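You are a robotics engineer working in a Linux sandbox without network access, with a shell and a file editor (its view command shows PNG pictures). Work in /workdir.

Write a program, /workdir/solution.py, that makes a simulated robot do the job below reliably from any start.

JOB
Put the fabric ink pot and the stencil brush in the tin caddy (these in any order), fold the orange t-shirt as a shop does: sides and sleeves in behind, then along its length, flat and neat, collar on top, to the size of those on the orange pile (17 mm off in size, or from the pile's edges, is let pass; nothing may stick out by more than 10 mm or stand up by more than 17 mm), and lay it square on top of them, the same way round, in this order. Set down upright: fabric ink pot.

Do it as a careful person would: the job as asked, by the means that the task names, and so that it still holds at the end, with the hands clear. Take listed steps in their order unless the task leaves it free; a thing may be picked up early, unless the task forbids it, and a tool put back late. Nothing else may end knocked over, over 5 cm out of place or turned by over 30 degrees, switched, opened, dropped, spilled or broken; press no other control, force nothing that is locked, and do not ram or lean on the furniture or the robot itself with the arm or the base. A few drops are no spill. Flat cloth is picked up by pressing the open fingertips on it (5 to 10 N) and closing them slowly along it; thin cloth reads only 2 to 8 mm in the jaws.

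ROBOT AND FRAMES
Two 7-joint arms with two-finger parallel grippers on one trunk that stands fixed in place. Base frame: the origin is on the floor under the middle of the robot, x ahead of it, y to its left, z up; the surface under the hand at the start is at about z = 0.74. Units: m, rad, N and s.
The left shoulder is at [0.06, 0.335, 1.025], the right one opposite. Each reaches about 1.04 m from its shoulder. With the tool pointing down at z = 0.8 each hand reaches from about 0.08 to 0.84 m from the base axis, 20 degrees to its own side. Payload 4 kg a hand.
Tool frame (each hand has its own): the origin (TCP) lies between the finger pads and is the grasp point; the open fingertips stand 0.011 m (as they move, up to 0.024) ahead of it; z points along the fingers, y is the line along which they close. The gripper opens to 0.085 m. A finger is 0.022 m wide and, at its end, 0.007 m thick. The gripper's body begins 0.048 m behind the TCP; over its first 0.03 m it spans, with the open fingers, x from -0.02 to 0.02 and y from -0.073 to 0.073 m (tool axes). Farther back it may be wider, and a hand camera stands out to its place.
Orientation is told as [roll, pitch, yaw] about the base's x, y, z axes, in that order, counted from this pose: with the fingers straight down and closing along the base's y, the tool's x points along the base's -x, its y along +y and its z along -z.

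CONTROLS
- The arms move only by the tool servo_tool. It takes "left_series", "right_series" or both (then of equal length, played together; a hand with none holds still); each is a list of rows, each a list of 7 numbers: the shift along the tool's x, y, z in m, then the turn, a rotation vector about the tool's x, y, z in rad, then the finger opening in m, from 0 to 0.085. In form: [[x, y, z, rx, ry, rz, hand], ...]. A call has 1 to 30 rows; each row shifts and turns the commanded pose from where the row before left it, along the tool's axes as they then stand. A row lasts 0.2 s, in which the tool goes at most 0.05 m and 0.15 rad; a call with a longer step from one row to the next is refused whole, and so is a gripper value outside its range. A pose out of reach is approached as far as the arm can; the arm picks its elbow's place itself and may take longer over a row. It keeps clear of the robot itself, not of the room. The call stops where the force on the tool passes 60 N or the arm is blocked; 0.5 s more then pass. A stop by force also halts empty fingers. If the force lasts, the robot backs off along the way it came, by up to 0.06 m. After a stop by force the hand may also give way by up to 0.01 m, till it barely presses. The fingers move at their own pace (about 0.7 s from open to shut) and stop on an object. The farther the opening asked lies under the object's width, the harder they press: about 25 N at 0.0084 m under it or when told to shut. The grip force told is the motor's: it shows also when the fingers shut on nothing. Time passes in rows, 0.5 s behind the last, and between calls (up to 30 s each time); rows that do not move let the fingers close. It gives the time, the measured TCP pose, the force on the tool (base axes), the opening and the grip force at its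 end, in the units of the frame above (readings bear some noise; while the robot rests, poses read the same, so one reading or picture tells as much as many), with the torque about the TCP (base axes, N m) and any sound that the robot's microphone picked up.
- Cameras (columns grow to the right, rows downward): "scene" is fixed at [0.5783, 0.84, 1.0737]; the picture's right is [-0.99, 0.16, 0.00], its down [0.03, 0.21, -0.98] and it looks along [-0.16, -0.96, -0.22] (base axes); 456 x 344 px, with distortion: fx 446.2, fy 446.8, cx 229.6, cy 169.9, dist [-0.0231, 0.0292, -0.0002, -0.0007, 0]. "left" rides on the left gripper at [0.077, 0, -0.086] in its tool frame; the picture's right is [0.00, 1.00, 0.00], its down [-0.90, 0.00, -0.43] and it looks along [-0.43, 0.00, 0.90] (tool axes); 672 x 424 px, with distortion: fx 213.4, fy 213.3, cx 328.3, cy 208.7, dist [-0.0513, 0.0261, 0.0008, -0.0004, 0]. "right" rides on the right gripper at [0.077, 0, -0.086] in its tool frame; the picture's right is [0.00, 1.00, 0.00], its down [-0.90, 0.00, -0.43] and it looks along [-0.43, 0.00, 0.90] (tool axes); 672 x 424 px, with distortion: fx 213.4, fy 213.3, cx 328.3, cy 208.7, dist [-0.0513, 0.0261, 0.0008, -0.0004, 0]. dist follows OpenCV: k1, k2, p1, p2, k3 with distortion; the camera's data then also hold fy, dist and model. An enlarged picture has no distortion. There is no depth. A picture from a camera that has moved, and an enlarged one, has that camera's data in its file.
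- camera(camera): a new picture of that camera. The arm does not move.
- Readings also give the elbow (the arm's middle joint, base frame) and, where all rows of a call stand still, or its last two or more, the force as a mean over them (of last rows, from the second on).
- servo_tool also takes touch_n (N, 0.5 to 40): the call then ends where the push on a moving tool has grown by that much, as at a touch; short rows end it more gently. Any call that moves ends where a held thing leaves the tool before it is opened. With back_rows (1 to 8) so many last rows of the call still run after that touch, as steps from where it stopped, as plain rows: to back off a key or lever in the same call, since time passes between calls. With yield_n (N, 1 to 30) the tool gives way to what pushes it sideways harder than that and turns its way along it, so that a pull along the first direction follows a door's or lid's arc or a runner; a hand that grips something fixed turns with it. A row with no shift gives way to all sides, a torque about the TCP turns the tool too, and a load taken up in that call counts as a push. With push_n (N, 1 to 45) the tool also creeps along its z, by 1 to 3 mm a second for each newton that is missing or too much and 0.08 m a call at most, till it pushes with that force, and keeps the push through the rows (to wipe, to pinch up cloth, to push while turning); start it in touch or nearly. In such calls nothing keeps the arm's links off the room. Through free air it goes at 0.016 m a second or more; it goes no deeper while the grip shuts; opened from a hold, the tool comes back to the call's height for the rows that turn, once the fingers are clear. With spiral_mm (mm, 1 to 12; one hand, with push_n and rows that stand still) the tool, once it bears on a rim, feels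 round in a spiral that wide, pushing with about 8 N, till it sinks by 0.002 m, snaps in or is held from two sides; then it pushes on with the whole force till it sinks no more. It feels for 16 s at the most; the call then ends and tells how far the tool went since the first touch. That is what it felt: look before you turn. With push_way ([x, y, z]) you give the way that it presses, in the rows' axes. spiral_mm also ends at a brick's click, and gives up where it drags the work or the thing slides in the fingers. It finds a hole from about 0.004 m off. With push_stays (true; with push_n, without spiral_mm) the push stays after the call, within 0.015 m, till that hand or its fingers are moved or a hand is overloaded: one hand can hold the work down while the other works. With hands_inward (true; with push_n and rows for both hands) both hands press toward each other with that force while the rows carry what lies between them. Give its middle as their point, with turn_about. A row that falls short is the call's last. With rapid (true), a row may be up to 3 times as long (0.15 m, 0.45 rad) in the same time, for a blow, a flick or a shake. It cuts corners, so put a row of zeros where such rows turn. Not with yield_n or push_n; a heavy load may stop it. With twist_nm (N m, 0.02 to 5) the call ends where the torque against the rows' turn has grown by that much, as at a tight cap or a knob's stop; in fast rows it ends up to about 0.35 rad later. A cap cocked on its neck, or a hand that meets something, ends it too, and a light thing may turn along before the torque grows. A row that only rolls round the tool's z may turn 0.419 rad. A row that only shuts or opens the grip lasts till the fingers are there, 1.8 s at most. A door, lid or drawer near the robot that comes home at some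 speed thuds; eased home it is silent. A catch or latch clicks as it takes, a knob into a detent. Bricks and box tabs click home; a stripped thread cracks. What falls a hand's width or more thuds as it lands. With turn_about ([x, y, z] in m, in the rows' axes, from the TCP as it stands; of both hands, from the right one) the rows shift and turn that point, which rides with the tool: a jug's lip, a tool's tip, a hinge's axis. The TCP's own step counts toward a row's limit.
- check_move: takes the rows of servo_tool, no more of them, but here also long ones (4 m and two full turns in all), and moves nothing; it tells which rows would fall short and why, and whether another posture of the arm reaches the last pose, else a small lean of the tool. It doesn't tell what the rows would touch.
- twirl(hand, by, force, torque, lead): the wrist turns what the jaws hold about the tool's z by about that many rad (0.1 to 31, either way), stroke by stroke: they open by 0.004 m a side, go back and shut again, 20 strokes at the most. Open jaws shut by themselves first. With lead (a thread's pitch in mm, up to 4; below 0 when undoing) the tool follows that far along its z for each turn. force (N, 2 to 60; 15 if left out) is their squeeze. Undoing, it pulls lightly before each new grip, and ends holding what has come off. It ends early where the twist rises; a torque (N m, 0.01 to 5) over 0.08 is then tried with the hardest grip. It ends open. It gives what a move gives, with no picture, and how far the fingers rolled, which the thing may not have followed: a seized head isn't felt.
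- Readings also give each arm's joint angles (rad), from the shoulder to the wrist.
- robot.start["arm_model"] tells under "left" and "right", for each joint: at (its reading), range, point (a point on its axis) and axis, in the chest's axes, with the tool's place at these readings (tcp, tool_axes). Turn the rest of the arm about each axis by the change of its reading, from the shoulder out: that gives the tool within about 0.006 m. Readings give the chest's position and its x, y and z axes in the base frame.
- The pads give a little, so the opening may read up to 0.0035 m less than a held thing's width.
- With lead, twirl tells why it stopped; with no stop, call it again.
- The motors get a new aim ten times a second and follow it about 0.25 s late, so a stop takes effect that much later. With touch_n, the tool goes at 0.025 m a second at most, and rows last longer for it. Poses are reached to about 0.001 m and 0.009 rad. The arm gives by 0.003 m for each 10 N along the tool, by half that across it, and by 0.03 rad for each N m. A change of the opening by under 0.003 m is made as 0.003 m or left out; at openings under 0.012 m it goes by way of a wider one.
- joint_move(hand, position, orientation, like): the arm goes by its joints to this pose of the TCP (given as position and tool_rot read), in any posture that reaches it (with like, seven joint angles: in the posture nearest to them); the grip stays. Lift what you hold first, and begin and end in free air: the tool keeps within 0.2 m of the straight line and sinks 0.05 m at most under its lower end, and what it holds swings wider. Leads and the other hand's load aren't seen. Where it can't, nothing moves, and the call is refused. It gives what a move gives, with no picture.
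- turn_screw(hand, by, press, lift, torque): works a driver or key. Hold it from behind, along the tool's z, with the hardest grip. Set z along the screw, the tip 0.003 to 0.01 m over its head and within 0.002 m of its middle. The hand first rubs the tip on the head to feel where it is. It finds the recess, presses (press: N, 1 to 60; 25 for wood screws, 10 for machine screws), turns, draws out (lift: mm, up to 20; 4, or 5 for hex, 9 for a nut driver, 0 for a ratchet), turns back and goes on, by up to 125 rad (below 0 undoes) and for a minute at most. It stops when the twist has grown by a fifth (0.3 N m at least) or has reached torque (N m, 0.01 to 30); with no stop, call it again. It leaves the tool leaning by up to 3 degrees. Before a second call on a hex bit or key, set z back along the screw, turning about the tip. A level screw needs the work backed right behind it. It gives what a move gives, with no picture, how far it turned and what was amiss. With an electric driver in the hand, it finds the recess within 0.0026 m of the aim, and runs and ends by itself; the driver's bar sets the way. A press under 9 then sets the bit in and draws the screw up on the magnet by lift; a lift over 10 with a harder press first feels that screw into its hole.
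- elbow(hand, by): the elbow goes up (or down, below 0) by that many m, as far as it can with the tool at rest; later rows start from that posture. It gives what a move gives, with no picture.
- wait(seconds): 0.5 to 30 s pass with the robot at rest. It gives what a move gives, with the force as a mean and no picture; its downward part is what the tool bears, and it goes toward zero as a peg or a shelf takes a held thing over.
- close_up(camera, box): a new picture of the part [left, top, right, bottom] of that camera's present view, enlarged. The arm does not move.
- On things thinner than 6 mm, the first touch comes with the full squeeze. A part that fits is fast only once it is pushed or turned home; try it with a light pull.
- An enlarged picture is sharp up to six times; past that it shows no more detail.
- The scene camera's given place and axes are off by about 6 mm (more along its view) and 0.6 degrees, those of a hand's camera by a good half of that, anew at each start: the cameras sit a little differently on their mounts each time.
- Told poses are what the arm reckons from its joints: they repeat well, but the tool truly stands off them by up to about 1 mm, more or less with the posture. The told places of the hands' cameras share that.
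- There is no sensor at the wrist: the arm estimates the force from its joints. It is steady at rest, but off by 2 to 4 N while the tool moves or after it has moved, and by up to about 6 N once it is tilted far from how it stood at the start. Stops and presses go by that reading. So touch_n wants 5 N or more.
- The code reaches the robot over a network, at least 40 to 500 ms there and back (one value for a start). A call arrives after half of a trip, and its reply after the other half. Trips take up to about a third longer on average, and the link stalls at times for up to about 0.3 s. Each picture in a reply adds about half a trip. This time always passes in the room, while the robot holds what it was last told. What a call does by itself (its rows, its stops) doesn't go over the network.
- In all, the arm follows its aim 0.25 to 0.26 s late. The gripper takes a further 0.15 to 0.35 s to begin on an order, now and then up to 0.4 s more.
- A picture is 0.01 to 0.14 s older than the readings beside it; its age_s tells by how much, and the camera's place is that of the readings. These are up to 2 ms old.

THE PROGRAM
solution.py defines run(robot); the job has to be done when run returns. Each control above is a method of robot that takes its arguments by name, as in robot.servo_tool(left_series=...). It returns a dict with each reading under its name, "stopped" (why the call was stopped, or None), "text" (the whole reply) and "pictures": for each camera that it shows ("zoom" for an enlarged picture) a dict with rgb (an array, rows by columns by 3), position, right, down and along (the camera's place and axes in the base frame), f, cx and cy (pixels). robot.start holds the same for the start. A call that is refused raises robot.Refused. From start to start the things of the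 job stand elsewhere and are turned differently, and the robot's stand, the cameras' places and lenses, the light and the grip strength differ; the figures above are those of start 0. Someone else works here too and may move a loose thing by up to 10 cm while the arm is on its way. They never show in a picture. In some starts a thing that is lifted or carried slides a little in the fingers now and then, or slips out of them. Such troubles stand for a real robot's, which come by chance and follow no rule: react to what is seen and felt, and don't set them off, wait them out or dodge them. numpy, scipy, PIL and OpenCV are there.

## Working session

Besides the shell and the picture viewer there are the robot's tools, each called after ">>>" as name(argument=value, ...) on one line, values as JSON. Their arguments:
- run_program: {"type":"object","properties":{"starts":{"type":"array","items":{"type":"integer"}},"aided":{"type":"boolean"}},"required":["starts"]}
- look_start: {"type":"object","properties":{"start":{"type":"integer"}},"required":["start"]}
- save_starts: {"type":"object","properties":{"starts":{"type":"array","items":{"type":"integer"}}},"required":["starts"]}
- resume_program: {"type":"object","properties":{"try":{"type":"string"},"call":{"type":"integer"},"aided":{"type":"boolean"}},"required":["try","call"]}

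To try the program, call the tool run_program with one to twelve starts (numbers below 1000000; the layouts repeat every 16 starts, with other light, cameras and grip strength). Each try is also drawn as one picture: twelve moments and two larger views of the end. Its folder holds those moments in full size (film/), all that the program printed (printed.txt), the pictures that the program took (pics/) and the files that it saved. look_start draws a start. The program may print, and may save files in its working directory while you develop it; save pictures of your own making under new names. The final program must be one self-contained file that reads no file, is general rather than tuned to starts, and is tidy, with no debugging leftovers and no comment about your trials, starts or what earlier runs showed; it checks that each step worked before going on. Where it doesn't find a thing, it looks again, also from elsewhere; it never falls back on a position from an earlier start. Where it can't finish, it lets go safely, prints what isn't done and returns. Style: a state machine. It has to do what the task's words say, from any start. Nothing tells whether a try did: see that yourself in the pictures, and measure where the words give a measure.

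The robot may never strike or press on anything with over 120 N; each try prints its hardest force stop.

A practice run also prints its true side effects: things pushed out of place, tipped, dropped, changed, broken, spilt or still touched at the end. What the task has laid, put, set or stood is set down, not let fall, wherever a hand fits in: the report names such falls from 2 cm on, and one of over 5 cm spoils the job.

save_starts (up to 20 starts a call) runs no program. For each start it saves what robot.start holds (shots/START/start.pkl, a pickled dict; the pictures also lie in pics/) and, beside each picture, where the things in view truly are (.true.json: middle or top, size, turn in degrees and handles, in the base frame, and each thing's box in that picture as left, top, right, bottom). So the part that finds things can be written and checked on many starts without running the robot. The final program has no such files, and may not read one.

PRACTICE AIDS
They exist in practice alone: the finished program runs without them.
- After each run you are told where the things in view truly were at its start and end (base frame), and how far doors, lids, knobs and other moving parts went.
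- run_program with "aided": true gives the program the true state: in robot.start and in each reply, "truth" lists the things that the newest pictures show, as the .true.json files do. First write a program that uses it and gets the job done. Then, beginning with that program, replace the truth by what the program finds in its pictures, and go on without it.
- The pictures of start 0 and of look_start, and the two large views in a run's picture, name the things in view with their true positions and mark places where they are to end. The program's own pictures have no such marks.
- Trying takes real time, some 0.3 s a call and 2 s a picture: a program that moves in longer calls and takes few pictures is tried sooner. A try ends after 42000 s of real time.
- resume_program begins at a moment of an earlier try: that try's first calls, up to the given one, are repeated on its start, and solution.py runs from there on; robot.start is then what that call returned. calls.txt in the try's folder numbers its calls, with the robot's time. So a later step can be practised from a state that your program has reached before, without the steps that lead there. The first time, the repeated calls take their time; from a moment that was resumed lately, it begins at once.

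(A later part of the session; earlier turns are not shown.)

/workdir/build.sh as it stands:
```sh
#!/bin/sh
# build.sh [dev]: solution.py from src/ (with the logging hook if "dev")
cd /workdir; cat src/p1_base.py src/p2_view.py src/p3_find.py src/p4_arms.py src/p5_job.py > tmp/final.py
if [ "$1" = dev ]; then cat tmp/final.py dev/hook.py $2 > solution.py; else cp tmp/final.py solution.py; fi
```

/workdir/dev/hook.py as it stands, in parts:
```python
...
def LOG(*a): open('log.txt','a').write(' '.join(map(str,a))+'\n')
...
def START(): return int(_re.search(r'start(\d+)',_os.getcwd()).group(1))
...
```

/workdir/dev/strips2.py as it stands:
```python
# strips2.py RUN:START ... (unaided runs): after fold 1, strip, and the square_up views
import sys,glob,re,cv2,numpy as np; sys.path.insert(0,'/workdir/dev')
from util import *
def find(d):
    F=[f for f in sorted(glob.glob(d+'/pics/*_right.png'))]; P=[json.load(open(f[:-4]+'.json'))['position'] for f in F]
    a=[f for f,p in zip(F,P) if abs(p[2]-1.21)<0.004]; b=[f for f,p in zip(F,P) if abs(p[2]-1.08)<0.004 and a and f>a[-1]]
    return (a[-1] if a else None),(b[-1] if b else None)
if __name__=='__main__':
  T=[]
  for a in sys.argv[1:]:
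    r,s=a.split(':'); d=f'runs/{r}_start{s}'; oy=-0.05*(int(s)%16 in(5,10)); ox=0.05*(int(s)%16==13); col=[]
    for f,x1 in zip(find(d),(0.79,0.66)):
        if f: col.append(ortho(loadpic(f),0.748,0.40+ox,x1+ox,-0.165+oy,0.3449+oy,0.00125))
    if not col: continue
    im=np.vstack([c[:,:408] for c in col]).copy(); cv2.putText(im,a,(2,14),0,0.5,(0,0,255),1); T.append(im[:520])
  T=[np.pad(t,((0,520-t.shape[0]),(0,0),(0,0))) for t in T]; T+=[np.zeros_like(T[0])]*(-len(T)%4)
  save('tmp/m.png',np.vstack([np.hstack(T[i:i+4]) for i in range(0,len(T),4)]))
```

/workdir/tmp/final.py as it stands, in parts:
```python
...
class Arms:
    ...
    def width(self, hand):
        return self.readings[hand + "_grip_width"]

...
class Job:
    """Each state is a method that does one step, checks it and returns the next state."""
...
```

```bash
cd /workdir && cat > tmp/z.py <<'E'
import sys,glob,cv2,numpy as np
T=[]
for a in sys.argv[1:]:
    r,s=a.split(':'); f=sorted(glob.glob(f'runs/{r}_start{s}/pics/*zoom*.png'))
    if not f: f=sorted(glob.glob(f'runs/{r}_start{s}/pics/*scene*.png'))
    im=cv2.imread(f[-1]); im=cv2.resize(im,(600,int(600*im.shape[0]/im.shape[1]))); im=im[:330]; im=np.pad(im,((0,330-im.shape[0]),(0,0),(0,0)))
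    cv2.putText(im,a,(3,15),0,0.6,(255,0,0),2); T.append(im)
T+=[np.zeros_like(T[0])]*(-len(T)%2)
cv2.imwrite('tmp/z.png',np.vstack([np.hstack(T[i:i+2]) for i in range(0,len(T),2)]))
E
python3 tmp/z.py 042:615 042:618 042:620 042:622 041:607 041:601; ls runs/042_start615/pics | tail -8
```

```text
102_right.json
102_right.png
105_right.json
105_right.png
120_zoom.json
120_zoom.png
123_right.json
123_right.png
```

View /workdir/tmp/z.png

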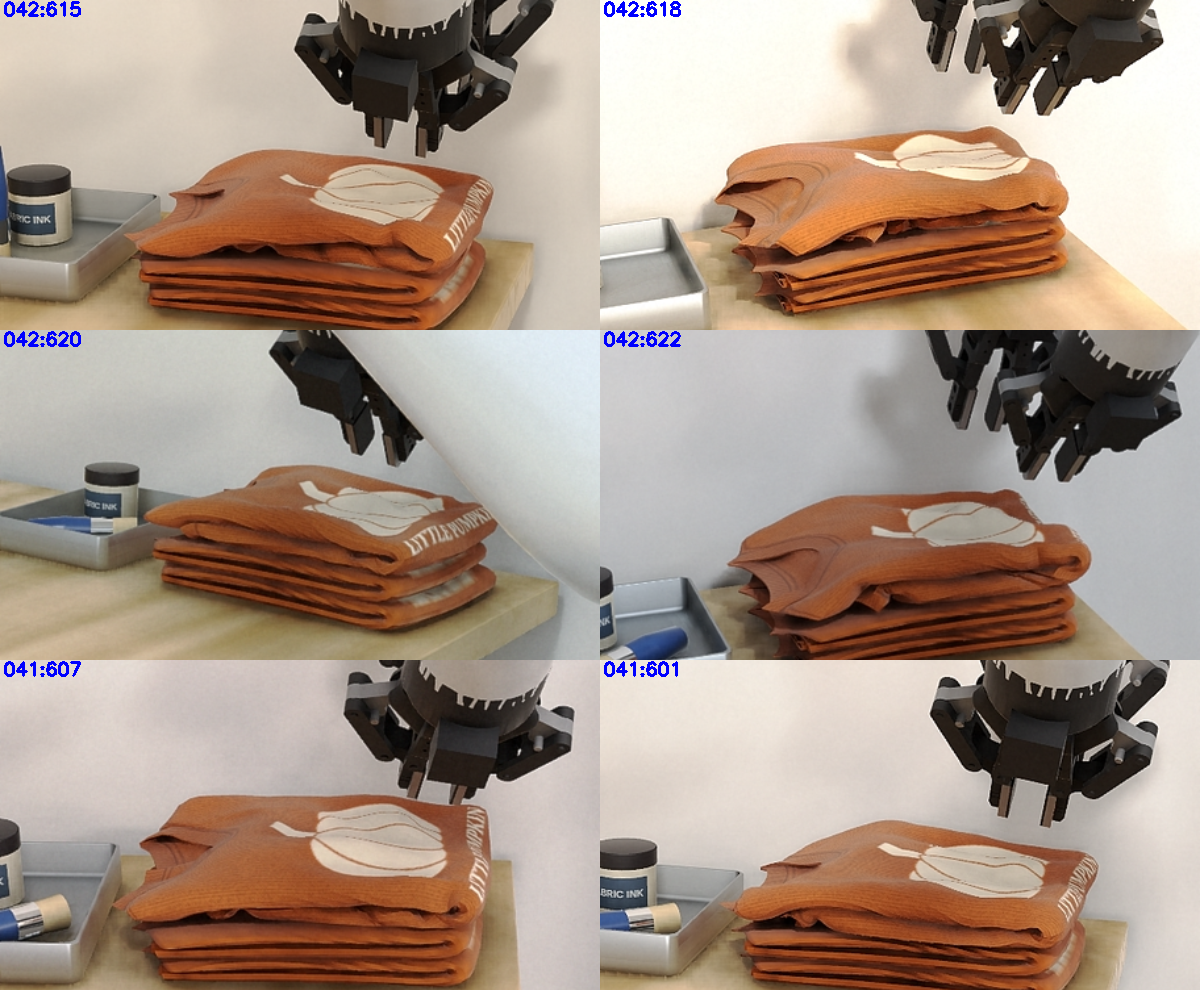

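```bash
cd /workdir && cat > dev/x19.py <<'E'


_tp=Job.turn_onto_pile
def _t2(s):
    r=_tp(s); LOG('    HELD',s.arms.width('left'),s.arms.width('right')); return r
_t2.__name__='turn_onto_pile'; Job.turn_onto_pile=_t2
def run(robot):
    LOG('VAR',{'far':int(START()%16==13)})
    Job(robot).run()
E
./build.sh dev dev/x19.py && python3 -c "import ast;ast.parse(open('solution.py').read())"; awk 'length>130' tmp/final.py
```

```text
(no output)
```

>>> run_program(starts=[624,625,627,629,630,632,634,635,637,653,669,685], aided=true)

```text
start 624: the program ran to its end; ended at 299 s after 105 calls; force stops 0; side effects: none; picture: runs/043_start624/film.png
truly, at the start (base frame, m): fabric ink pot middle [0.51, -0.214, 0.766], turned -98.0 degrees; tin caddy top [0.735, -0.365, 0.743], turned -90.0 degrees; stencil brush middle [0.545, 0.254, 0.787], turned -113.0 degrees; orange t-shirt middle [0.646, -0.005, 0.742], its own corners (two of the hem, then the upper outer ends) [[0.415, 0.162, 0.742], [0.415, -0.171, 0.742], [0.761, -0.257, 0.743], [0.761, 0.247, 0.743]], the middle of its top edge [0.849, -0.005, 0.742], 100% lying open; folded orange t-shirt middle [0.536, -0.36, 0.771], turned -89.0 degrees; folded orange t-shirt middle [0.535, -0.368, 0.75], turned -91.0 degrees; tin caddy middle [0.735, -0.365, 0.755], turned -90.0 degrees
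truly, at the end (base frame, m): fabric ink pot middle [0.756, -0.399, 0.77], turned 171.0 degrees; tin caddy top [0.735, -0.365, 0.743], turned -90.0 degrees; stencil brush middle [0.761, -0.329, 0.791], turned -164.0 degrees; orange t-shirt middle [0.518, -0.359, 0.797], its own corners (two of the hem, then the upper outer ends) [[0.591, -0.33, 0.786], [0.597, -0.419, 0.785], [0.585, -0.316, 0.802], [0.571, -0.412, 0.8]], the middle of its top edge [0.634, -0.355, 0.783], 28% lying open; folded orange t-shirt middle [0.536, -0.36, 0.771], turned -89.0 degrees; folded orange t-shirt middle [0.535, -0.368, 0.75], turned -91.0 degrees; tin caddy middle [0.735, -0.365, 0.755], turned -90.0 degrees
The job is done.

start 625: the program ran to its end; ended at 267 s after 99 calls; force stops 0; side effects: none; picture: runs/043_start625/film.png
truly, at the start (base frame, m): fabric ink pot middle [0.573, -0.209, 0.766], turned -89.0 degrees; tin caddy top [0.735, -0.365, 0.743], turned -90.0 degrees; stencil brush middle [0.595, 0.273, 0.787], turned -57.0 degrees; orange t-shirt middle [0.646, -0.005, 0.742], its own corners (two of the hem, then the upper outer ends) [[0.415, 0.162, 0.742], [0.415, -0.171, 0.742], [0.761, -0.257, 0.743], [0.761, 0.247, 0.743]], the middle of its top edge [0.849, -0.005, 0.742], 100% lying open; folded orange t-shirt middle [0.536, -0.36, 0.771], turned -89.0 degrees; folded orange t-shirt middle [0.535, -0.368, 0.75], turned -91.0 degrees; tin caddy middle [0.735, -0.365, 0.755], turned -90.0 degrees
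truly, at the end (base frame, m): fabric ink pot middle [0.754, -0.395, 0.77], turned 179.0 degrees; tin caddy top [0.735, -0.365, 0.743], turned -90.0 degrees; stencil brush middle [0.758, -0.327, 0.791], turned -106.0 degrees; orange t-shirt middle [0.519, -0.358, 0.797], its own corners (two of the hem, then the upper outer ends) [[0.586, -0.316, 0.79], [0.593, -0.409, 0.785], [0.593, -0.319, 0.796], [0.564, -0.41, 0.797]], the middle of its top edge [0.639, -0.361, 0.783], 28% lying open; folded orange t-shirt middle [0.536, -0.36, 0.771], turned -89.0 degrees; folded orange t-shirt middle [0.535, -0.368, 0.75], turned -91.0 degrees; tin caddy middle [0.735, -0.365, 0.755], turned -90.0 degrees
The job is done.

start 627: the program ran to its end; ended at 303 s after 113 calls; force stops 0; side effects: none; picture: runs/043_start627/film.png
truly, at the start (base frame, m): fabric ink pot middle [0.559, -0.208, 0.766], turned -77.0 degrees; tin caddy top [0.735, -0.365, 0.743], turned -90.0 degrees; stencil brush middle [0.562, 0.296, 0.752], turned 133.0 degrees; orange t-shirt middle [0.646, -0.005, 0.742], its own corners (two of the hem, then the upper outer ends) [[0.415, 0.162, 0.742], [0.415, -0.171, 0.742], [0.761, -0.257, 0.743], [0.761, 0.247, 0.743]], the middle of its top edge [0.849, -0.005, 0.742], 100% lying open; folded orange t-shirt middle [0.536, -0.36, 0.771], turned -89.0 degrees; folded orange t-shirt middle [0.535, -0.368, 0.75], turned -91.0 degrees; tin caddy middle [0.735, -0.365, 0.755], turned -90.0 degrees; checked napkin middle [0.607, 0.469, 0.76], its own corners [[0.706, 0.527, 0.741], [0.652, 0.406, 0.741], [0.652, 0.416, 0.756], [0.493, 0.545, 0.741]], 28% lying open
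truly, at the end (base frame, m): fabric ink pot middle [0.757, -0.401, 0.77], turned -167.0 degrees; tin caddy top [0.735, -0.365, 0.743], turned -90.0 degrees; stencil brush middle [0.736, -0.332, 0.756], turned -52.0 degrees; orange t-shirt middle [0.52, -0.359, 0.798], its own corners (two of the hem, then the upper outer ends) [[0.6, -0.32, 0.785], [0.592, -0.463, 0.789], [0.595, -0.336, 0.805], [0.562, -0.399, 0.788]], the middle of its top edge [0.638, -0.349, 0.783], 28% lying open; folded orange t-shirt middle [0.536, -0.36, 0.771], turned -89.0 degrees; folded orange t-shirt middle [0.535, -0.368, 0.75], turned -91.0 degrees; tin caddy middle [0.735, -0.365, 0.755], turned -90.0 degrees; checked napkin middle [0.607, 0.469, 0.76], its own corners [[0.706, 0.527, 0.741], [0.652, 0.406, 0.741], [0.652, 0.416, 0.756], [0.493, 0.545, 0.741]], 28% lying open
The job is done.

start 629: the program ran to its end; ended at 260 s after 96 calls; force stops 0; side effects: none; picture: runs/043_start629/film.png
truly, at the start (base frame, m): fabric ink pot middle [0.499, -0.257, 0.766], turned -91.0 degrees; tin caddy top [0.735, -0.415, 0.743], turned -90.0 degrees; stencil brush middle [0.542, 0.18, 0.787], turned -120.0 degrees; orange t-shirt middle [0.646, -0.055, 0.742], its own corners (two of the hem, then the upper outer ends) [[0.415, 0.111, 0.742], [0.415, -0.222, 0.742], [0.761, -0.308, 0.743], [0.761, 0.197, 0.743]], the middle of its top edge [0.849, -0.055, 0.742], 100% lying open; folded orange t-shirt middle [0.536, -0.41, 0.771], turned -89.0 degrees; folded orange t-shirt middle [0.535, -0.418, 0.75], turned -91.0 degrees; tin caddy middle [0.735, -0.415, 0.755], turned -90.0 degrees
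truly, at the end (base frame, m): fabric ink pot middle [0.755, -0.446, 0.77], turned 179.0 degrees; tin caddy top [0.735, -0.415, 0.743], turned -90.0 degrees; stencil brush middle [0.759, -0.377, 0.791], turned -169.0 degrees; orange t-shirt middle [0.523, -0.406, 0.797], its own corners (two of the hem, then the upper outer ends) [[0.604, -0.36, 0.785], [0.606, -0.455, 0.783], [0.585, -0.353, 0.805], [0.578, -0.449, 0.796]], the middle of its top edge [0.639, -0.408, 0.783], 28% lying open; folded orange t-shirt middle [0.536, -0.41, 0.771], turned -89.0 degrees; folded orange t-shirt middle [0.535, -0.418, 0.75], turned -91.0 degrees; tin caddy middle [0.735, -0.415, 0.755], turned -90.0 degrees; checked napkin middle [0.607, 0.419, 0.76], its own corners [[0.706, 0.477, 0.741], [0.653, 0.356, 0.741], [0.652, 0.366, 0.756], [0.493, 0.495, 0.741]], 28% lying open
The job is done.

start 630: the program ran to its end; ended at 297 s after 102 calls; force stops 0; side effects: none; picture: runs/043_start630/film.png
truly, at the start (base frame, m): fabric ink pot middle [0.48, -0.206, 0.766], turned -82.0 degrees; tin caddy top [0.735, -0.365, 0.743], turned -90.0 degrees; stencil brush middle [0.587, 0.257, 0.787], turned -116.0 degrees; orange t-shirt middle [0.646, -0.005, 0.742], its own corners (two of the hem, then the upper outer ends) [[0.415, 0.161, 0.742], [0.415, -0.172, 0.742], [0.761, -0.258, 0.743], [0.761, 0.247, 0.743]], the middle of its top edge [0.849, -0.005, 0.742], 100% lying open; folded orange t-shirt middle [0.536, -0.36, 0.771], turned -89.0 degrees; folded orange t-shirt middle [0.535, -0.368, 0.75], turned -91.0 degrees; tin caddy middle [0.735, -0.365, 0.755], turned -90.0 degrees; checked napkin middle [0.607, 0.469, 0.76], its own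 corners [[0.706, 0.527, 0.741], [0.653, 0.406, 0.741], [0.652, 0.416, 0.756], [0.493, 0.545, 0.741]], 28% lying open
truly, at the end (base frame, m): fabric ink pot middle [0.754, -0.398, 0.77], turned -171.0 degrees; tin caddy top [0.735, -0.365, 0.743], turned -90.0 degrees; stencil brush middle [0.759, -0.328, 0.791], turned -168.0 degrees; orange t-shirt middle [0.519, -0.354, 0.795], its own corners (two of the hem, then the upper outer ends) [[0.6, -0.305, 0.787], [0.607, -0.416, 0.783], [0.58, -0.298, 0.801], [0.575, -0.394, 0.795]], the middle of its top edge [0.64, -0.35, 0.783], 29% lying open; folded orange t-shirt middle [0.536, -0.36, 0.771], turned -89.0 degrees; folded orange t-shirt middle [0.535, -0.368, 0.75], turned -91.0 degrees; tin caddy middle [0.735, -0.365, 0.755], turned -90.0 degrees
The job is done.

start 632: the program ran to its end; ended at 296 s after 116 calls; force stops 0; side effects: none; picture: runs/043_start632/film.png
truly, at the start (base frame, m): fabric ink pot middle [0.526, -0.217, 0.766], turned -81.0 degrees; tin caddy top [0.735, -0.365, 0.743], turned -90.0 degrees; stencil brush middle [0.608, 0.306, 0.752], turned 137.0 degrees; orange t-shirt middle [0.646, -0.005, 0.742], its own corners (two of the hem, then the upper outer ends) [[0.415, 0.161, 0.742], [0.415, -0.172, 0.742], [0.761, -0.258, 0.743], [0.761, 0.247, 0.743]], the middle of its top edge [0.849, -0.005, 0.742], 100% lying open; folded orange t-shirt middle [0.53, -0.359, 0.771], turned -90.0 degrees; folded orange t-shirt middle [0.528, -0.368, 0.75], turned -93.0 degrees; tin caddy middle [0.735, -0.365, 0.755], turned -90.0 degrees; checked napkin middle [0.607, 0.469, 0.76], its own corners [[0.706, 0.527, 0.741], [0.653, 0.406, 0.741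], [0.652, 0.416, 0.756], [0.493, 0.545, 0.741]], 28% lying open
truly, at the end (base frame, m): fabric ink pot middle [0.76, -0.403, 0.77], turned -169.0 degrees; tin caddy top [0.735, -0.365, 0.743], turned -90.0 degrees; stencil brush middle [0.735, -0.331, 0.756], turned 128.0 degrees; orange t-shirt middle [0.517, -0.349, 0.797], its own corners (two of the hem, then the upper outer ends) [[0.596, -0.282, 0.786], [0.586, -0.394, 0.787], [0.581, -0.299, 0.802], [0.562, -0.401, 0.796]], the middle of its top edge [0.637, -0.35, 0.783], 28% lying open; folded orange t-shirt middle [0.53, -0.359, 0.771], turned -90.0 degrees; folded orange t-shirt middle [0.528, -0.368, 0.75], turned -93.0 degrees; tin caddy middle [0.735, -0.365, 0.755], turned -90.0 degrees; checked napkin middle [0.607, 0.469, 0.76], its own corners [[0.706, 0.527, 0.741], [0.653, 0.406, 0.741], [0.652, 0.416, 0.756], [0.493, 0.545, 0.741]], 28% lying open
The job is done.

start 634: the program ran to its end; ended at 288 s after 102 calls; force stops 0; side effects: none; picture: runs/043_start634/film.png
truly, at the start (base frame, m): fabric ink pot middle [0.493, -0.27, 0.766], turned -91.0 degrees; tin caddy top [0.735, -0.415, 0.743], turned -90.0 degrees; stencil brush middle [0.478, 0.168, 0.787], turned -58.0 degrees; orange t-shirt middle [0.646, -0.055, 0.742], its own corners (two of the hem, then the upper outer ends) [[0.415, 0.111, 0.742], [0.415, -0.222, 0.742], [0.761, -0.308, 0.743], [0.761, 0.197, 0.743]], the middle of its top edge [0.849, -0.055, 0.742], 100% lying open; folded orange t-shirt middle [0.536, -0.41, 0.771], turned -89.0 degrees; folded orange t-shirt middle [0.535, -0.418, 0.75], turned -91.0 degrees; tin caddy middle [0.735, -0.415, 0.755], turned -90.0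 degrees
truly, at the end (base frame, m): fabric ink pot middle [0.755, -0.449, 0.77], turned 176.0 degrees; tin caddy top [0.735, -0.415, 0.743], turned -90.0 degrees; stencil brush middle [0.762, -0.378, 0.791], turned -118.0 degrees; orange t-shirt middle [0.522, -0.408, 0.797], its own corners (two of the hem, then the upper outer ends) [[0.601, -0.376, 0.783], [0.604, -0.436, 0.791], [0.596, -0.363, 0.801], [0.575, -0.46, 0.797]], the middle of its top edge [0.635, -0.407, 0.783], 27% lying open; folded orange t-shirt middle [0.536, -0.41, 0.771], turned -89.0 degrees; folded orange t-shirt middle [0.535, -0.418, 0.75], turned -91.0 degrees; tin caddy middle [0.735, -0.415, 0.755], turned -90.0 degrees
The job is done.

start 635: the program ran to its end; ended at 244 s after 96 calls; force stops 0; side effects: none; picture: runs/043_start635/film.png
truly, at the start (base frame, m): fabric ink pot middle [0.54, -0.206, 0.766], turned -71.0 degrees; tin caddy top [0.735, -0.365, 0.743], turned -90.0 degrees; stencil brush middle [0.565, 0.238, 0.787], turned -105.0 degrees; orange t-shirt middle [0.646, -0.005, 0.742], its own corners (two of the hem, then the upper outer ends) [[0.415, 0.161, 0.742], [0.415, -0.172, 0.742], [0.761, -0.258, 0.743], [0.761, 0.247, 0.743]], the middle of its top edge [0.849, -0.005, 0.742], 100% lying open; folded orange t-shirt middle [0.536, -0.36, 0.771], turned -89.0 degrees; folded orange t-shirt middle [0.535, -0.368, 0.75], turned -91.0 degrees; tin caddy middle [0.735, -0.365, 0.755], turned -90.0 degrees; checked napkin middle [0.607, 0.469, 0.76], its own corners [[0.706, 0.527, 0.741], [0.653, 0.406, 0.741], [0.652, 0.416, 0.756], [0.493, 0.545, 0.741]], 28% lying open
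truly, at the end (base frame, m): fabric ink pot middle [0.753, -0.398, 0.77], turned -163.0 degrees; tin caddy top [0.735, -0.365, 0.743], turned -90.0 degrees; stencil brush middle [0.758, -0.326, 0.791], turned -153.0 degrees; orange t-shirt middle [0.521, -0.36, 0.798], its own corners (two of the hem, then the upper outer ends) [[0.613, -0.335, 0.789], [0.601, -0.41, 0.784], [0.587, -0.312, 0.804], [0.561, -0.388, 0.79]], the middle of its top edge [0.637, -0.363, 0.783], 28% lying open; folded orange t-shirt middle [0.536, -0.36, 0.771], turned -89.0 degrees; folded orange t-shirt middle [0.535, -0.368, 0.75], turned -91.0 degrees; tin caddy middle [0.735, -0.365, 0.755], turned -90.0 degrees
The job is done.

start 637: the program ran to its end; ended at 296 s after 123 calls; force stops 0; side effects: none; picture: runs/043_start637/film.png
truly, at the start (base frame, m): fabric ink pot middle [0.578, -0.208, 0.766], turned -85.0 degrees; tin caddy top [0.785, -0.365, 0.743], turned -90.0 degrees; stencil brush middle [0.535, 0.265, 0.752], turned -17.0 degrees; orange t-shirt middle [0.696, -0.005, 0.742], its own corners (two of the hem, then the upper outer ends) [[0.465, 0.161, 0.742], [0.465, -0.172, 0.742], [0.811, -0.258, 0.743], [0.811, 0.247, 0.743]], the middle of its top edge [0.899, -0.005, 0.742], 100% lying open; folded orange t-shirt middle [0.586, -0.36, 0.771], turned -89.0 degrees; folded orange t-shirt middle [0.585, -0.368, 0.75], turned -91.0 degrees; checked napkin middle [0.657, 0.469, 0.76], its own corners [[0.756, 0.527, 0.741], [0.703, 0.406, 0.741], [0.702, 0.416, 0.756], [0.543, 0.545, 0.741]], 28% lying open
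truly, at the end (base frame, m): fabric ink pot middle [0.801, -0.401, 0.77], turned -178.0 degrees; tin caddy top [0.785, -0.365, 0.743], turned -90.0 degrees; stencil brush middle [0.786, -0.329, 0.756], turned -51.0 degrees; orange t-shirt middle [0.571, -0.36, 0.797], its own corners (two of the hem, then the upper outer ends) [[0.664, -0.324, 0.791], [0.656, -0.407, 0.786], [0.639, -0.318, 0.81], [0.613, -0.417, 0.802]], the middle of its top edge [0.688, -0.361, 0.783], 27% lying open; folded orange t-shirt middle [0.586, -0.36, 0.771], turned -89.0 degrees; folded orange t-shirt middle [0.585, -0.369, 0.75], turned -91.0 degrees; tin caddy middle [0.785, -0.365, 0.755], turned -90.0 degrees
The job is done.

start 653: the program ran to its end; ended at 278 s after 113 calls; force stops 0; side effects: none; picture: runs/043_start653/film.png
truly, at the start (base frame, m): fabric ink pot middle [0.578, -0.208, 0.766], turned -85.0 degrees; tin caddy top [0.785, -0.365, 0.743], turned -90.0 degrees; stencil brush middle [0.535, 0.266, 0.752], turned -17.0 degrees; orange t-shirt middle [0.696, -0.005, 0.742], its own corners (two of the hem, then the upper outer ends) [[0.465, 0.162, 0.742], [0.465, -0.171, 0.742], [0.811, -0.257, 0.743], [0.811, 0.247, 0.743]], the middle of its top edge [0.899, -0.005, 0.742], 100% lying open; folded orange t-shirt middle [0.586, -0.36, 0.771], turned -89.0 degrees; folded orange t-shirt middle [0.585, -0.368, 0.75], turned -91.0 degrees; tin caddy middle [0.785, -0.365, 0.755], turned -90.0 degrees
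truly, at the end (base frame, m): fabric ink pot middle [0.808, -0.403, 0.77], turned 180.0 degrees; tin caddy top [0.785, -0.365, 0.743], turned -90.0 degrees; stencil brush middle [0.786, -0.331, 0.756], turned 128.0 degrees; orange t-shirt middle [0.571, -0.356, 0.796], its own corners (two of the hem, then the upper outer ends) [[0.661, -0.301, 0.789], [0.659, -0.411, 0.783], [0.639, -0.315, 0.803], [0.607, -0.366, 0.794]], the middle of its top edge [0.687, -0.347, 0.783], 29% lying open; folded orange t-shirt middle [0.586, -0.36, 0.771], turned -89.0 degrees; folded orange t-shirt middle [0.585, -0.368, 0.75], turned -91.0 degrees; tin caddy middle [0.785, -0.365, 0.755], turned -90.0 degrees
The job is done.

start 669: the program ran to its end; ended at 338 s after 116 calls; force stops 0; side effects: none; picture: runs/043_start669/film.png
truly, at the start (base frame, m): fabric ink pot middle [0.578, -0.208, 0.766], turned -85.0 degrees; tin caddy top [0.785, -0.365, 0.743], turned -90.0 degrees; stencil brush middle [0.535, 0.265, 0.752], turned -17.0 degrees; orange t-shirt middle [0.696, -0.005, 0.742], its own corners (two of the hem, then the upper outer ends) [[0.465, 0.161, 0.742], [0.465, -0.172, 0.742], [0.811, -0.258, 0.743], [0.811, 0.247, 0.743]], the middle of its top edge [0.899, -0.005, 0.742], 100% lying open; folded orange t-shirt middle [0.586, -0.36, 0.771], turned -89.0 degrees; folded orange t-shirt middle [0.585, -0.368, 0.75], turned -91.0 degrees; tin caddy middle [0.785, -0.365, 0.755], turned -90.0 degrees; checked napkin middle [0.657, 0.469, 0.76], its own corners [[0.756, 0.527, 0.741], [0.703, 0.406, 0.741], [0.702, 0.416, 0.756], [0.543, 0.545, 0.741]], 28% lying open
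truly, at the end (base frame, m): fabric ink pot middle [0.803, -0.402, 0.77], turned -178.0 degrees; tin caddy top [0.785, -0.365, 0.743], turned -90.0 degrees; stencil brush middle [0.787, -0.329, 0.756], turned -52.0 degrees; orange t-shirt middle [0.571, -0.359, 0.797], its own corners (two of the hem, then the upper outer ends) [[0.66, -0.34, 0.788], [0.648, -0.406, 0.786], [0.645, -0.314, 0.804], [0.607, -0.411, 0.801]], the middle of its top edge [0.687, -0.354, 0.783], 28% lying open; folded orange t-shirt middle [0.586, -0.36, 0.771], turned -89.0 degrees; folded orange t-shirt middle [0.585, -0.368, 0.75], turned -91.0 degrees; tin caddy middle [0.785, -0.365, 0.755], turned -90.0 degrees
The job is done.

start 685: the program ran to its end; ended at 297 s after 119 calls; force stops 0; side effects: none; picture: runs/043_start685/film.png
truly, at the start (base frame, m): fabric ink pot middle [0.578, -0.208, 0.766], turned -85.0 degrees; tin caddy top [0.785, -0.365, 0.743], turned -90.0 degrees; stencil brush middle [0.535, 0.266, 0.752], turned -17.0 degrees; orange t-shirt middle [0.696, -0.005, 0.742], its own corners (two of the hem, then the upper outer ends) [[0.465, 0.162, 0.742], [0.465, -0.171, 0.742], [0.811, -0.257, 0.743], [0.811, 0.247, 0.743]], the middle of its top edge [0.899, -0.005, 0.742], 100% lying open; folded orange t-shirt middle [0.586, -0.36, 0.771], turned -89.0 degrees; folded orange t-shirt middle [0.585, -0.368, 0.75], turned -91.0 degrees; checked napkin middle [0.657, 0.469, 0.76], its own corners [[0.756, 0.527, 0.741], [0.702, 0.406, 0.741], [0.702, 0.416, 0.756], [0.543, 0.545, 0.741]], 28% lying open
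truly, at the end (base frame, m): fabric ink pot middle [0.806, -0.403, 0.77], turned -178.0 degrees; tin caddy top [0.785, -0.365, 0.743], turned -90.0 degrees; stencil brush middle [0.786, -0.33, 0.756], turned -51.0 degrees; orange t-shirt middle [0.571, -0.36, 0.798], its own corners (two of the hem, then the upper outer ends) [[0.661, -0.327, 0.786], [0.64, -0.386, 0.788], [0.64, -0.316, 0.802], [0.608, -0.387, 0.8]], the middle of its top edge [0.688, -0.355, 0.783], 27% lying open; folded orange t-shirt middle [0.586, -0.36, 0.771], turned -89.0 degrees; folded orange t-shirt middle [0.585, -0.368, 0.75], turned -91.0 degrees; tin caddy middle [0.785, -0.365, 0.755], turned -90.0 degrees
The job is done.
```

```bash
cd /workdir && python3 dev/fact.py 043 2>/dev/null; python3 dev/judge.py 043 2>/dev/null | cut -c1-140; grep -c '!!' runs/043_*/log.txt; grep -h '!!' runs/043_*/log.txt | cut -c1-150 | sort | uniq -c | sort -rn | head; grep -H measure_strip runs/043_*/log.txt | cut -c1-120
```

```text
                             W     L     R    nL    nR   far  near   top  neck  hemL  hemR   slR   slL strip    hL    hR
043_start624  0            190    88   102    87    82   115   114    20     3    29    60    43    53   172   5.9   7.2
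043_start625  0            186    91    95    76    78   116   113    22    -3    43    50    40    50   166   6.5   6.5
043_start627  0            195    92   103    92    84   117   115    23     9    39   104    23    39   177   6.3   7.3
043_start629  0            196   104    92    84    79   118   117    20     0    49    46    56    40   169   7.1   6.8
043_start630  0            198   102    96    81    80   117   114    19     8    54    57    61    35   170   7.2   8.0
043_start632  0            190   104    86    93    78   116   118    20     9    77    35    60    42   160   7.5   7.2
043_start634  0            187    93    94    76    80   114   115    18     1    33    27    46    51   163   7.1   7.5
043_start635  0            192    93    99    93    80   112   118    20    -5    24    51    47    28   172   5.4   6.5
043_start637  1            187    89    98    89    79   112   120    20    -3    35    48    41    57   173   5.3   6.5
043_start653  1            192    98    94    91    84   117   115    16    11    58    52    44     6   179   7.2   7.2
043_start669  1            186    92    94    81    83   113   117    18     4    19    47    45    51   170   6.4   7.1
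043_start685  1            192    91   101    91    83   115   117    22     3    32    27    43    27   174   6.7   6.4
base                     191.7  95.8  95.9  85.4  80.2 115.7 115.5  20.2   3.0  43.4  53.8  47.1  42.3 168.6   6.6   7.1
far                       -2.7  -3.5   0.8   2.6   2.0  -1.4   1.8  -1.3   1.0  -7.7 -10.2  -3.8  -6.6   5.4  -0.2  -0.3
resid sd                   4.0   5.8   5.0   6.5   2.1   1.9   1.9   1.9   5.5  16.7  20.2  10.5  14.7   4.9   0.8   0.5
se of effect               2.3   3.3   2.9   3.7   1.2   1.1   1.1   1.1   3.2   9.6  11.7   6.1   8.5   2.8   0.4   0.3
mean                     190.8  94.7  96.1  86.2  80.8 115.2 116.1  19.8   3.3  40.8  50.4  45.8  40.1 170.4   6.6   7.0
043_start624       outline L  -7 R  +7 far  +1 near  -0 size 190x229 | The job is done.
043_start625       outline L  -3 R  +0 far  +1 near  -2 size 186x229 | box L  -2 R  +5 far  +6 near +10 size 192x245 | The job is done.
043_start627       outline L  -2 R  +8 far  +2 near  +1 size 195x232 | box L  +1 R +10 far +10 near  +9 size 201x247 | The job is done.
043_start629       outline L  +9 R  -2 far  +4 near  +2 size 196x235 | The job is done.
043_start630       outline L  +7 R  +2 far  +2 near  -0 size 198x231 | box L +11 R  +4 far +10 near  +7 size 204x246 | The job is done.
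043_start632       outline L +10 R  -9 far  +2 near  +3 size 190x234 | The job is done.
043_start634       outline L  -2 R  -0 far  -0 near  +0 size 187x229 | The job is done.
043_start635       outline L  -2 R  +5 far  -2 near  +4 size 192x230 | box L  -1 R  +9 far  +1 near  +6 size 197x236 | The job is done.
043_start637       outline L  -5 R  +3 far  -3 near  +6 size 187x232 | box L  -7 R  +8 far  +1 near -23 size 190x207 | The job is done.
043_start653       outline L  +3 R  -0 far  +2 near  +0 size 192x232 | box L  +7 R  +2 far +10 near  +6 size 198x245 | The job is done.
043_start669       outline L  -3 R  -0 far  -1 near  +3 size 186x231 | box L  +3 R  +5 far  +3 near  +5 size 196x238 | The job is done.
043_start685       outline L  -4 R  +6 far  +0 near  +2 size 192x232 | box L -13 R -15 far -29 near -24 size 161x177 | The job is done.
runs/043_start624/log.txt:0
runs/043_start625/log.txt:0
runs/043_start627/log.txt:0
runs/043_start629/log.txt:0
runs/043_start630/log.txt:0
runs/043_start632/log.txt:0
runs/043_start634/log.txt:0
runs/043_start635/log.txt:0
runs/043_start637/log.txt:0
runs/043_start653/log.txt:0
runs/043_start669/log.txt:0
runs/043_start685/log.txt:0
runs/043_start624/log.txt:    = measure_strip (0.5282,0.0997,90.9) 0.4335x0.1716 top 0.745
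runs/043_start625/log.txt:    = measure_strip (0.5299,0.1018,92.7) 0.4330x0.1656 top 0.745
runs/043_start627/log.txt:    = measure_strip (0.5185,0.1039,93.0) 0.4357x0.1769 top 0.745
runs/043_start629/log.txt:    = measure_strip (0.5133,0.0565,93.5) 0.4375x0.1688 top 0.745
runs/043_start630/log.txt:    = measure_strip (0.5205,0.0959,93.4) 0.4335x0.1700 top 0.745
runs/043_start632/log.txt:    = measure_strip (0.5153,0.1160,92.2) 0.4361x0.1602 top 0.745
runs/043_start634/log.txt:    = measure_strip (0.5283,0.0441,96.0) 0.4378x0.1634 top 0.745
runs/043_start635/log.txt:    = measure_strip (0.5149,0.1029,92.4) 0.4354x0.1725 top 0.745
runs/043_start637/log.txt:    = measure_strip (0.5725,0.0581,90.8) 0.4347x0.1727 top 0.745
runs/043_start653/log.txt:    = measure_strip (0.5638,0.0487,91.7) 0.4350x0.1786 top 0.745
runs/043_start669/log.txt:    = measure_strip (0.5594,0.0595,92.7) 0.4326x0.1702 top 0.745
runs/043_start685/log.txt:    = measure_strip (0.5742,0.0565,90.6) 0.4311x0.1744 top 0.745
```

View /workdir/tmp/m.png

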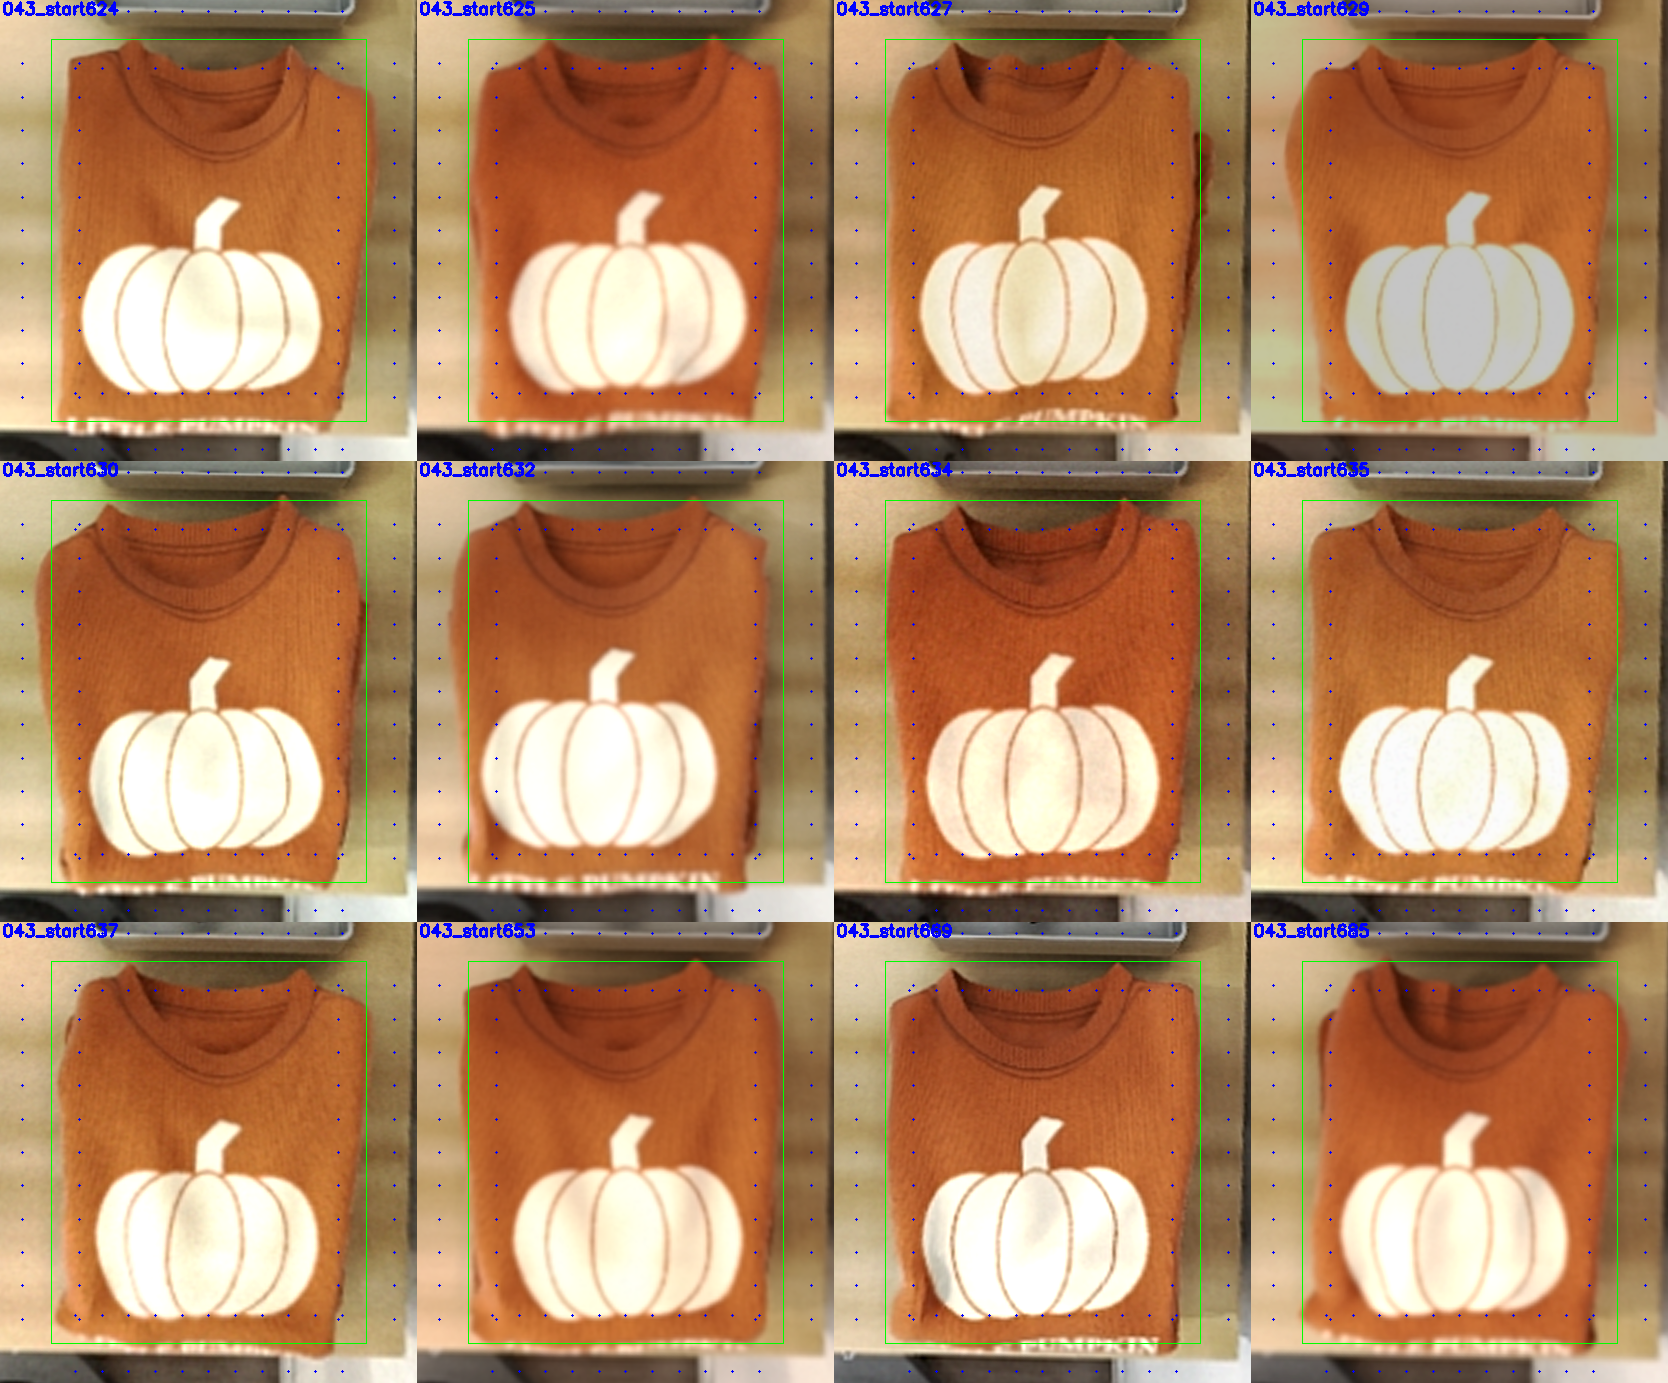

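```bash
cd /workdir && rm -rf tmp/src_043 && cp -r src tmp/src_043 && cat > tmp/tops.py <<'E'
import glob,re,ast,sys,numpy as np
R=[]
for r in sys.argv[1:]:
    for d in sorted(glob.glob(f'runs/{r}_start*')):
        s=open(d+'/log.txt').read()
        try: t=[ast.literal_eval(re.findall(r'TRUTH %s (\{.*\})'%k,s)[-1]) for k in('pinch_second_side','pinch_middle','inspect')]
        except IndexError: continue
        oc=np.array(t[1]['own_corners']); f=np.array(t[2]['own_corners'])
        row=[(t[0]['top_z']-.74)*1e3,(t[1]['top_z']-.74)*1e3,(t[2]['top_z']-.782)*1e3,*((f[:,2]-.782)*1e3)]
        R.append(row); print(d[5:],np.round(row))
R=np.array(R); print(R.mean(0).round(1),R.std(0).round(1)); print(np.corrcoef(R.T)[2].round(2))
E
python3 tmp/tops.py 041 042 043
```

```text
041_start600 [23. 24. 34.  4.  7. 23. 21.]
041_start601 [22. 22. 34.  5.  9. 22. 11.]
041_start602 [20. 25. 35.  4.  4. 16. 20.]
041_start603 [22. 27. 42.  2. 12. 13. 10.]
041_start604 [21. 24. 35.  3.  4. 17. 10.]
041_start605 [25. 21. 36.  6. 17. 22.  5.]
041_start606 [21. 25. 38.  1.  3. 19. 16.]
041_start607 [23. 25. 39.  3.  4. 22. 16.]
041_start608 [21. 24. 39.  2.  6. 18. 20.]
041_start609 [22. 24. 37.  3.  4. 20.  7.]
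041_start610 [28. 21. 34.  7.  7. 20. 10.]
041_start611 [19. 22. 40. 10.  4. 14.  9.]
042_start612 [24. 23. 36.  7.  6. 24. 14.]
042_start613 [22. 25. 35. 17.  3. 18. 10.]
042_start614 [22. 26. 38.  4. 10. 21. 22.]
042_start615 [22. 24. 35.  6.  7. 20. 23.]
042_start616 [23. 24. 37.  5.  4. 27. 18.]
042_start617 [22. 24. 39.  4.  6. 20. 18.]
042_start618 [20. 24. 39.  3. 12. 24. 15.]
042_start619 [23. 24. 40.  5.  5. 16. 18.]
042_start620 [26. 24. 34.  2.  3. 22. 19.]
042_start622 [23. 25. 37.  3.  4. 17. 17.]
042_start623 [21. 26. 38.  4.  2. 22. 14.]
043_start624 [22. 24. 38.  4.  3. 20. 18.]
043_start625 [21. 26. 40.  8.  3. 14. 15.]
043_start627 [29. 24. 41.  3.  7. 23.  6.]
043_start629 [22. 25. 38.  3.  1. 23. 14.]
043_start630 [22. 25. 37.  5.  1. 19. 13.]
043_start632 [20. 22. 38.  4.  5. 20. 14.]
043_start634 [22. 24. 36.  1.  9. 19. 15.]
043_start635 [23. 24. 38.  7.  2. 22.  8.]
043_start637 [23. 23. 38.  9.  4. 28. 20.]
043_start653 [28. 25. 34.  7.  1. 21. 12.]
043_start669 [27. 24. 36.  6.  4. 22. 19.]
043_start685 [25. 23. 40.  4.  6. 20. 18.]
[22.8 24.1 37.3  4.9  5.4 20.2 14.7] [2.3 1.3 2.2 3.  3.4 3.3 4.7]
[-0.23  0.28  1.   -0.18  0.08 -0.25 -0.08]
```

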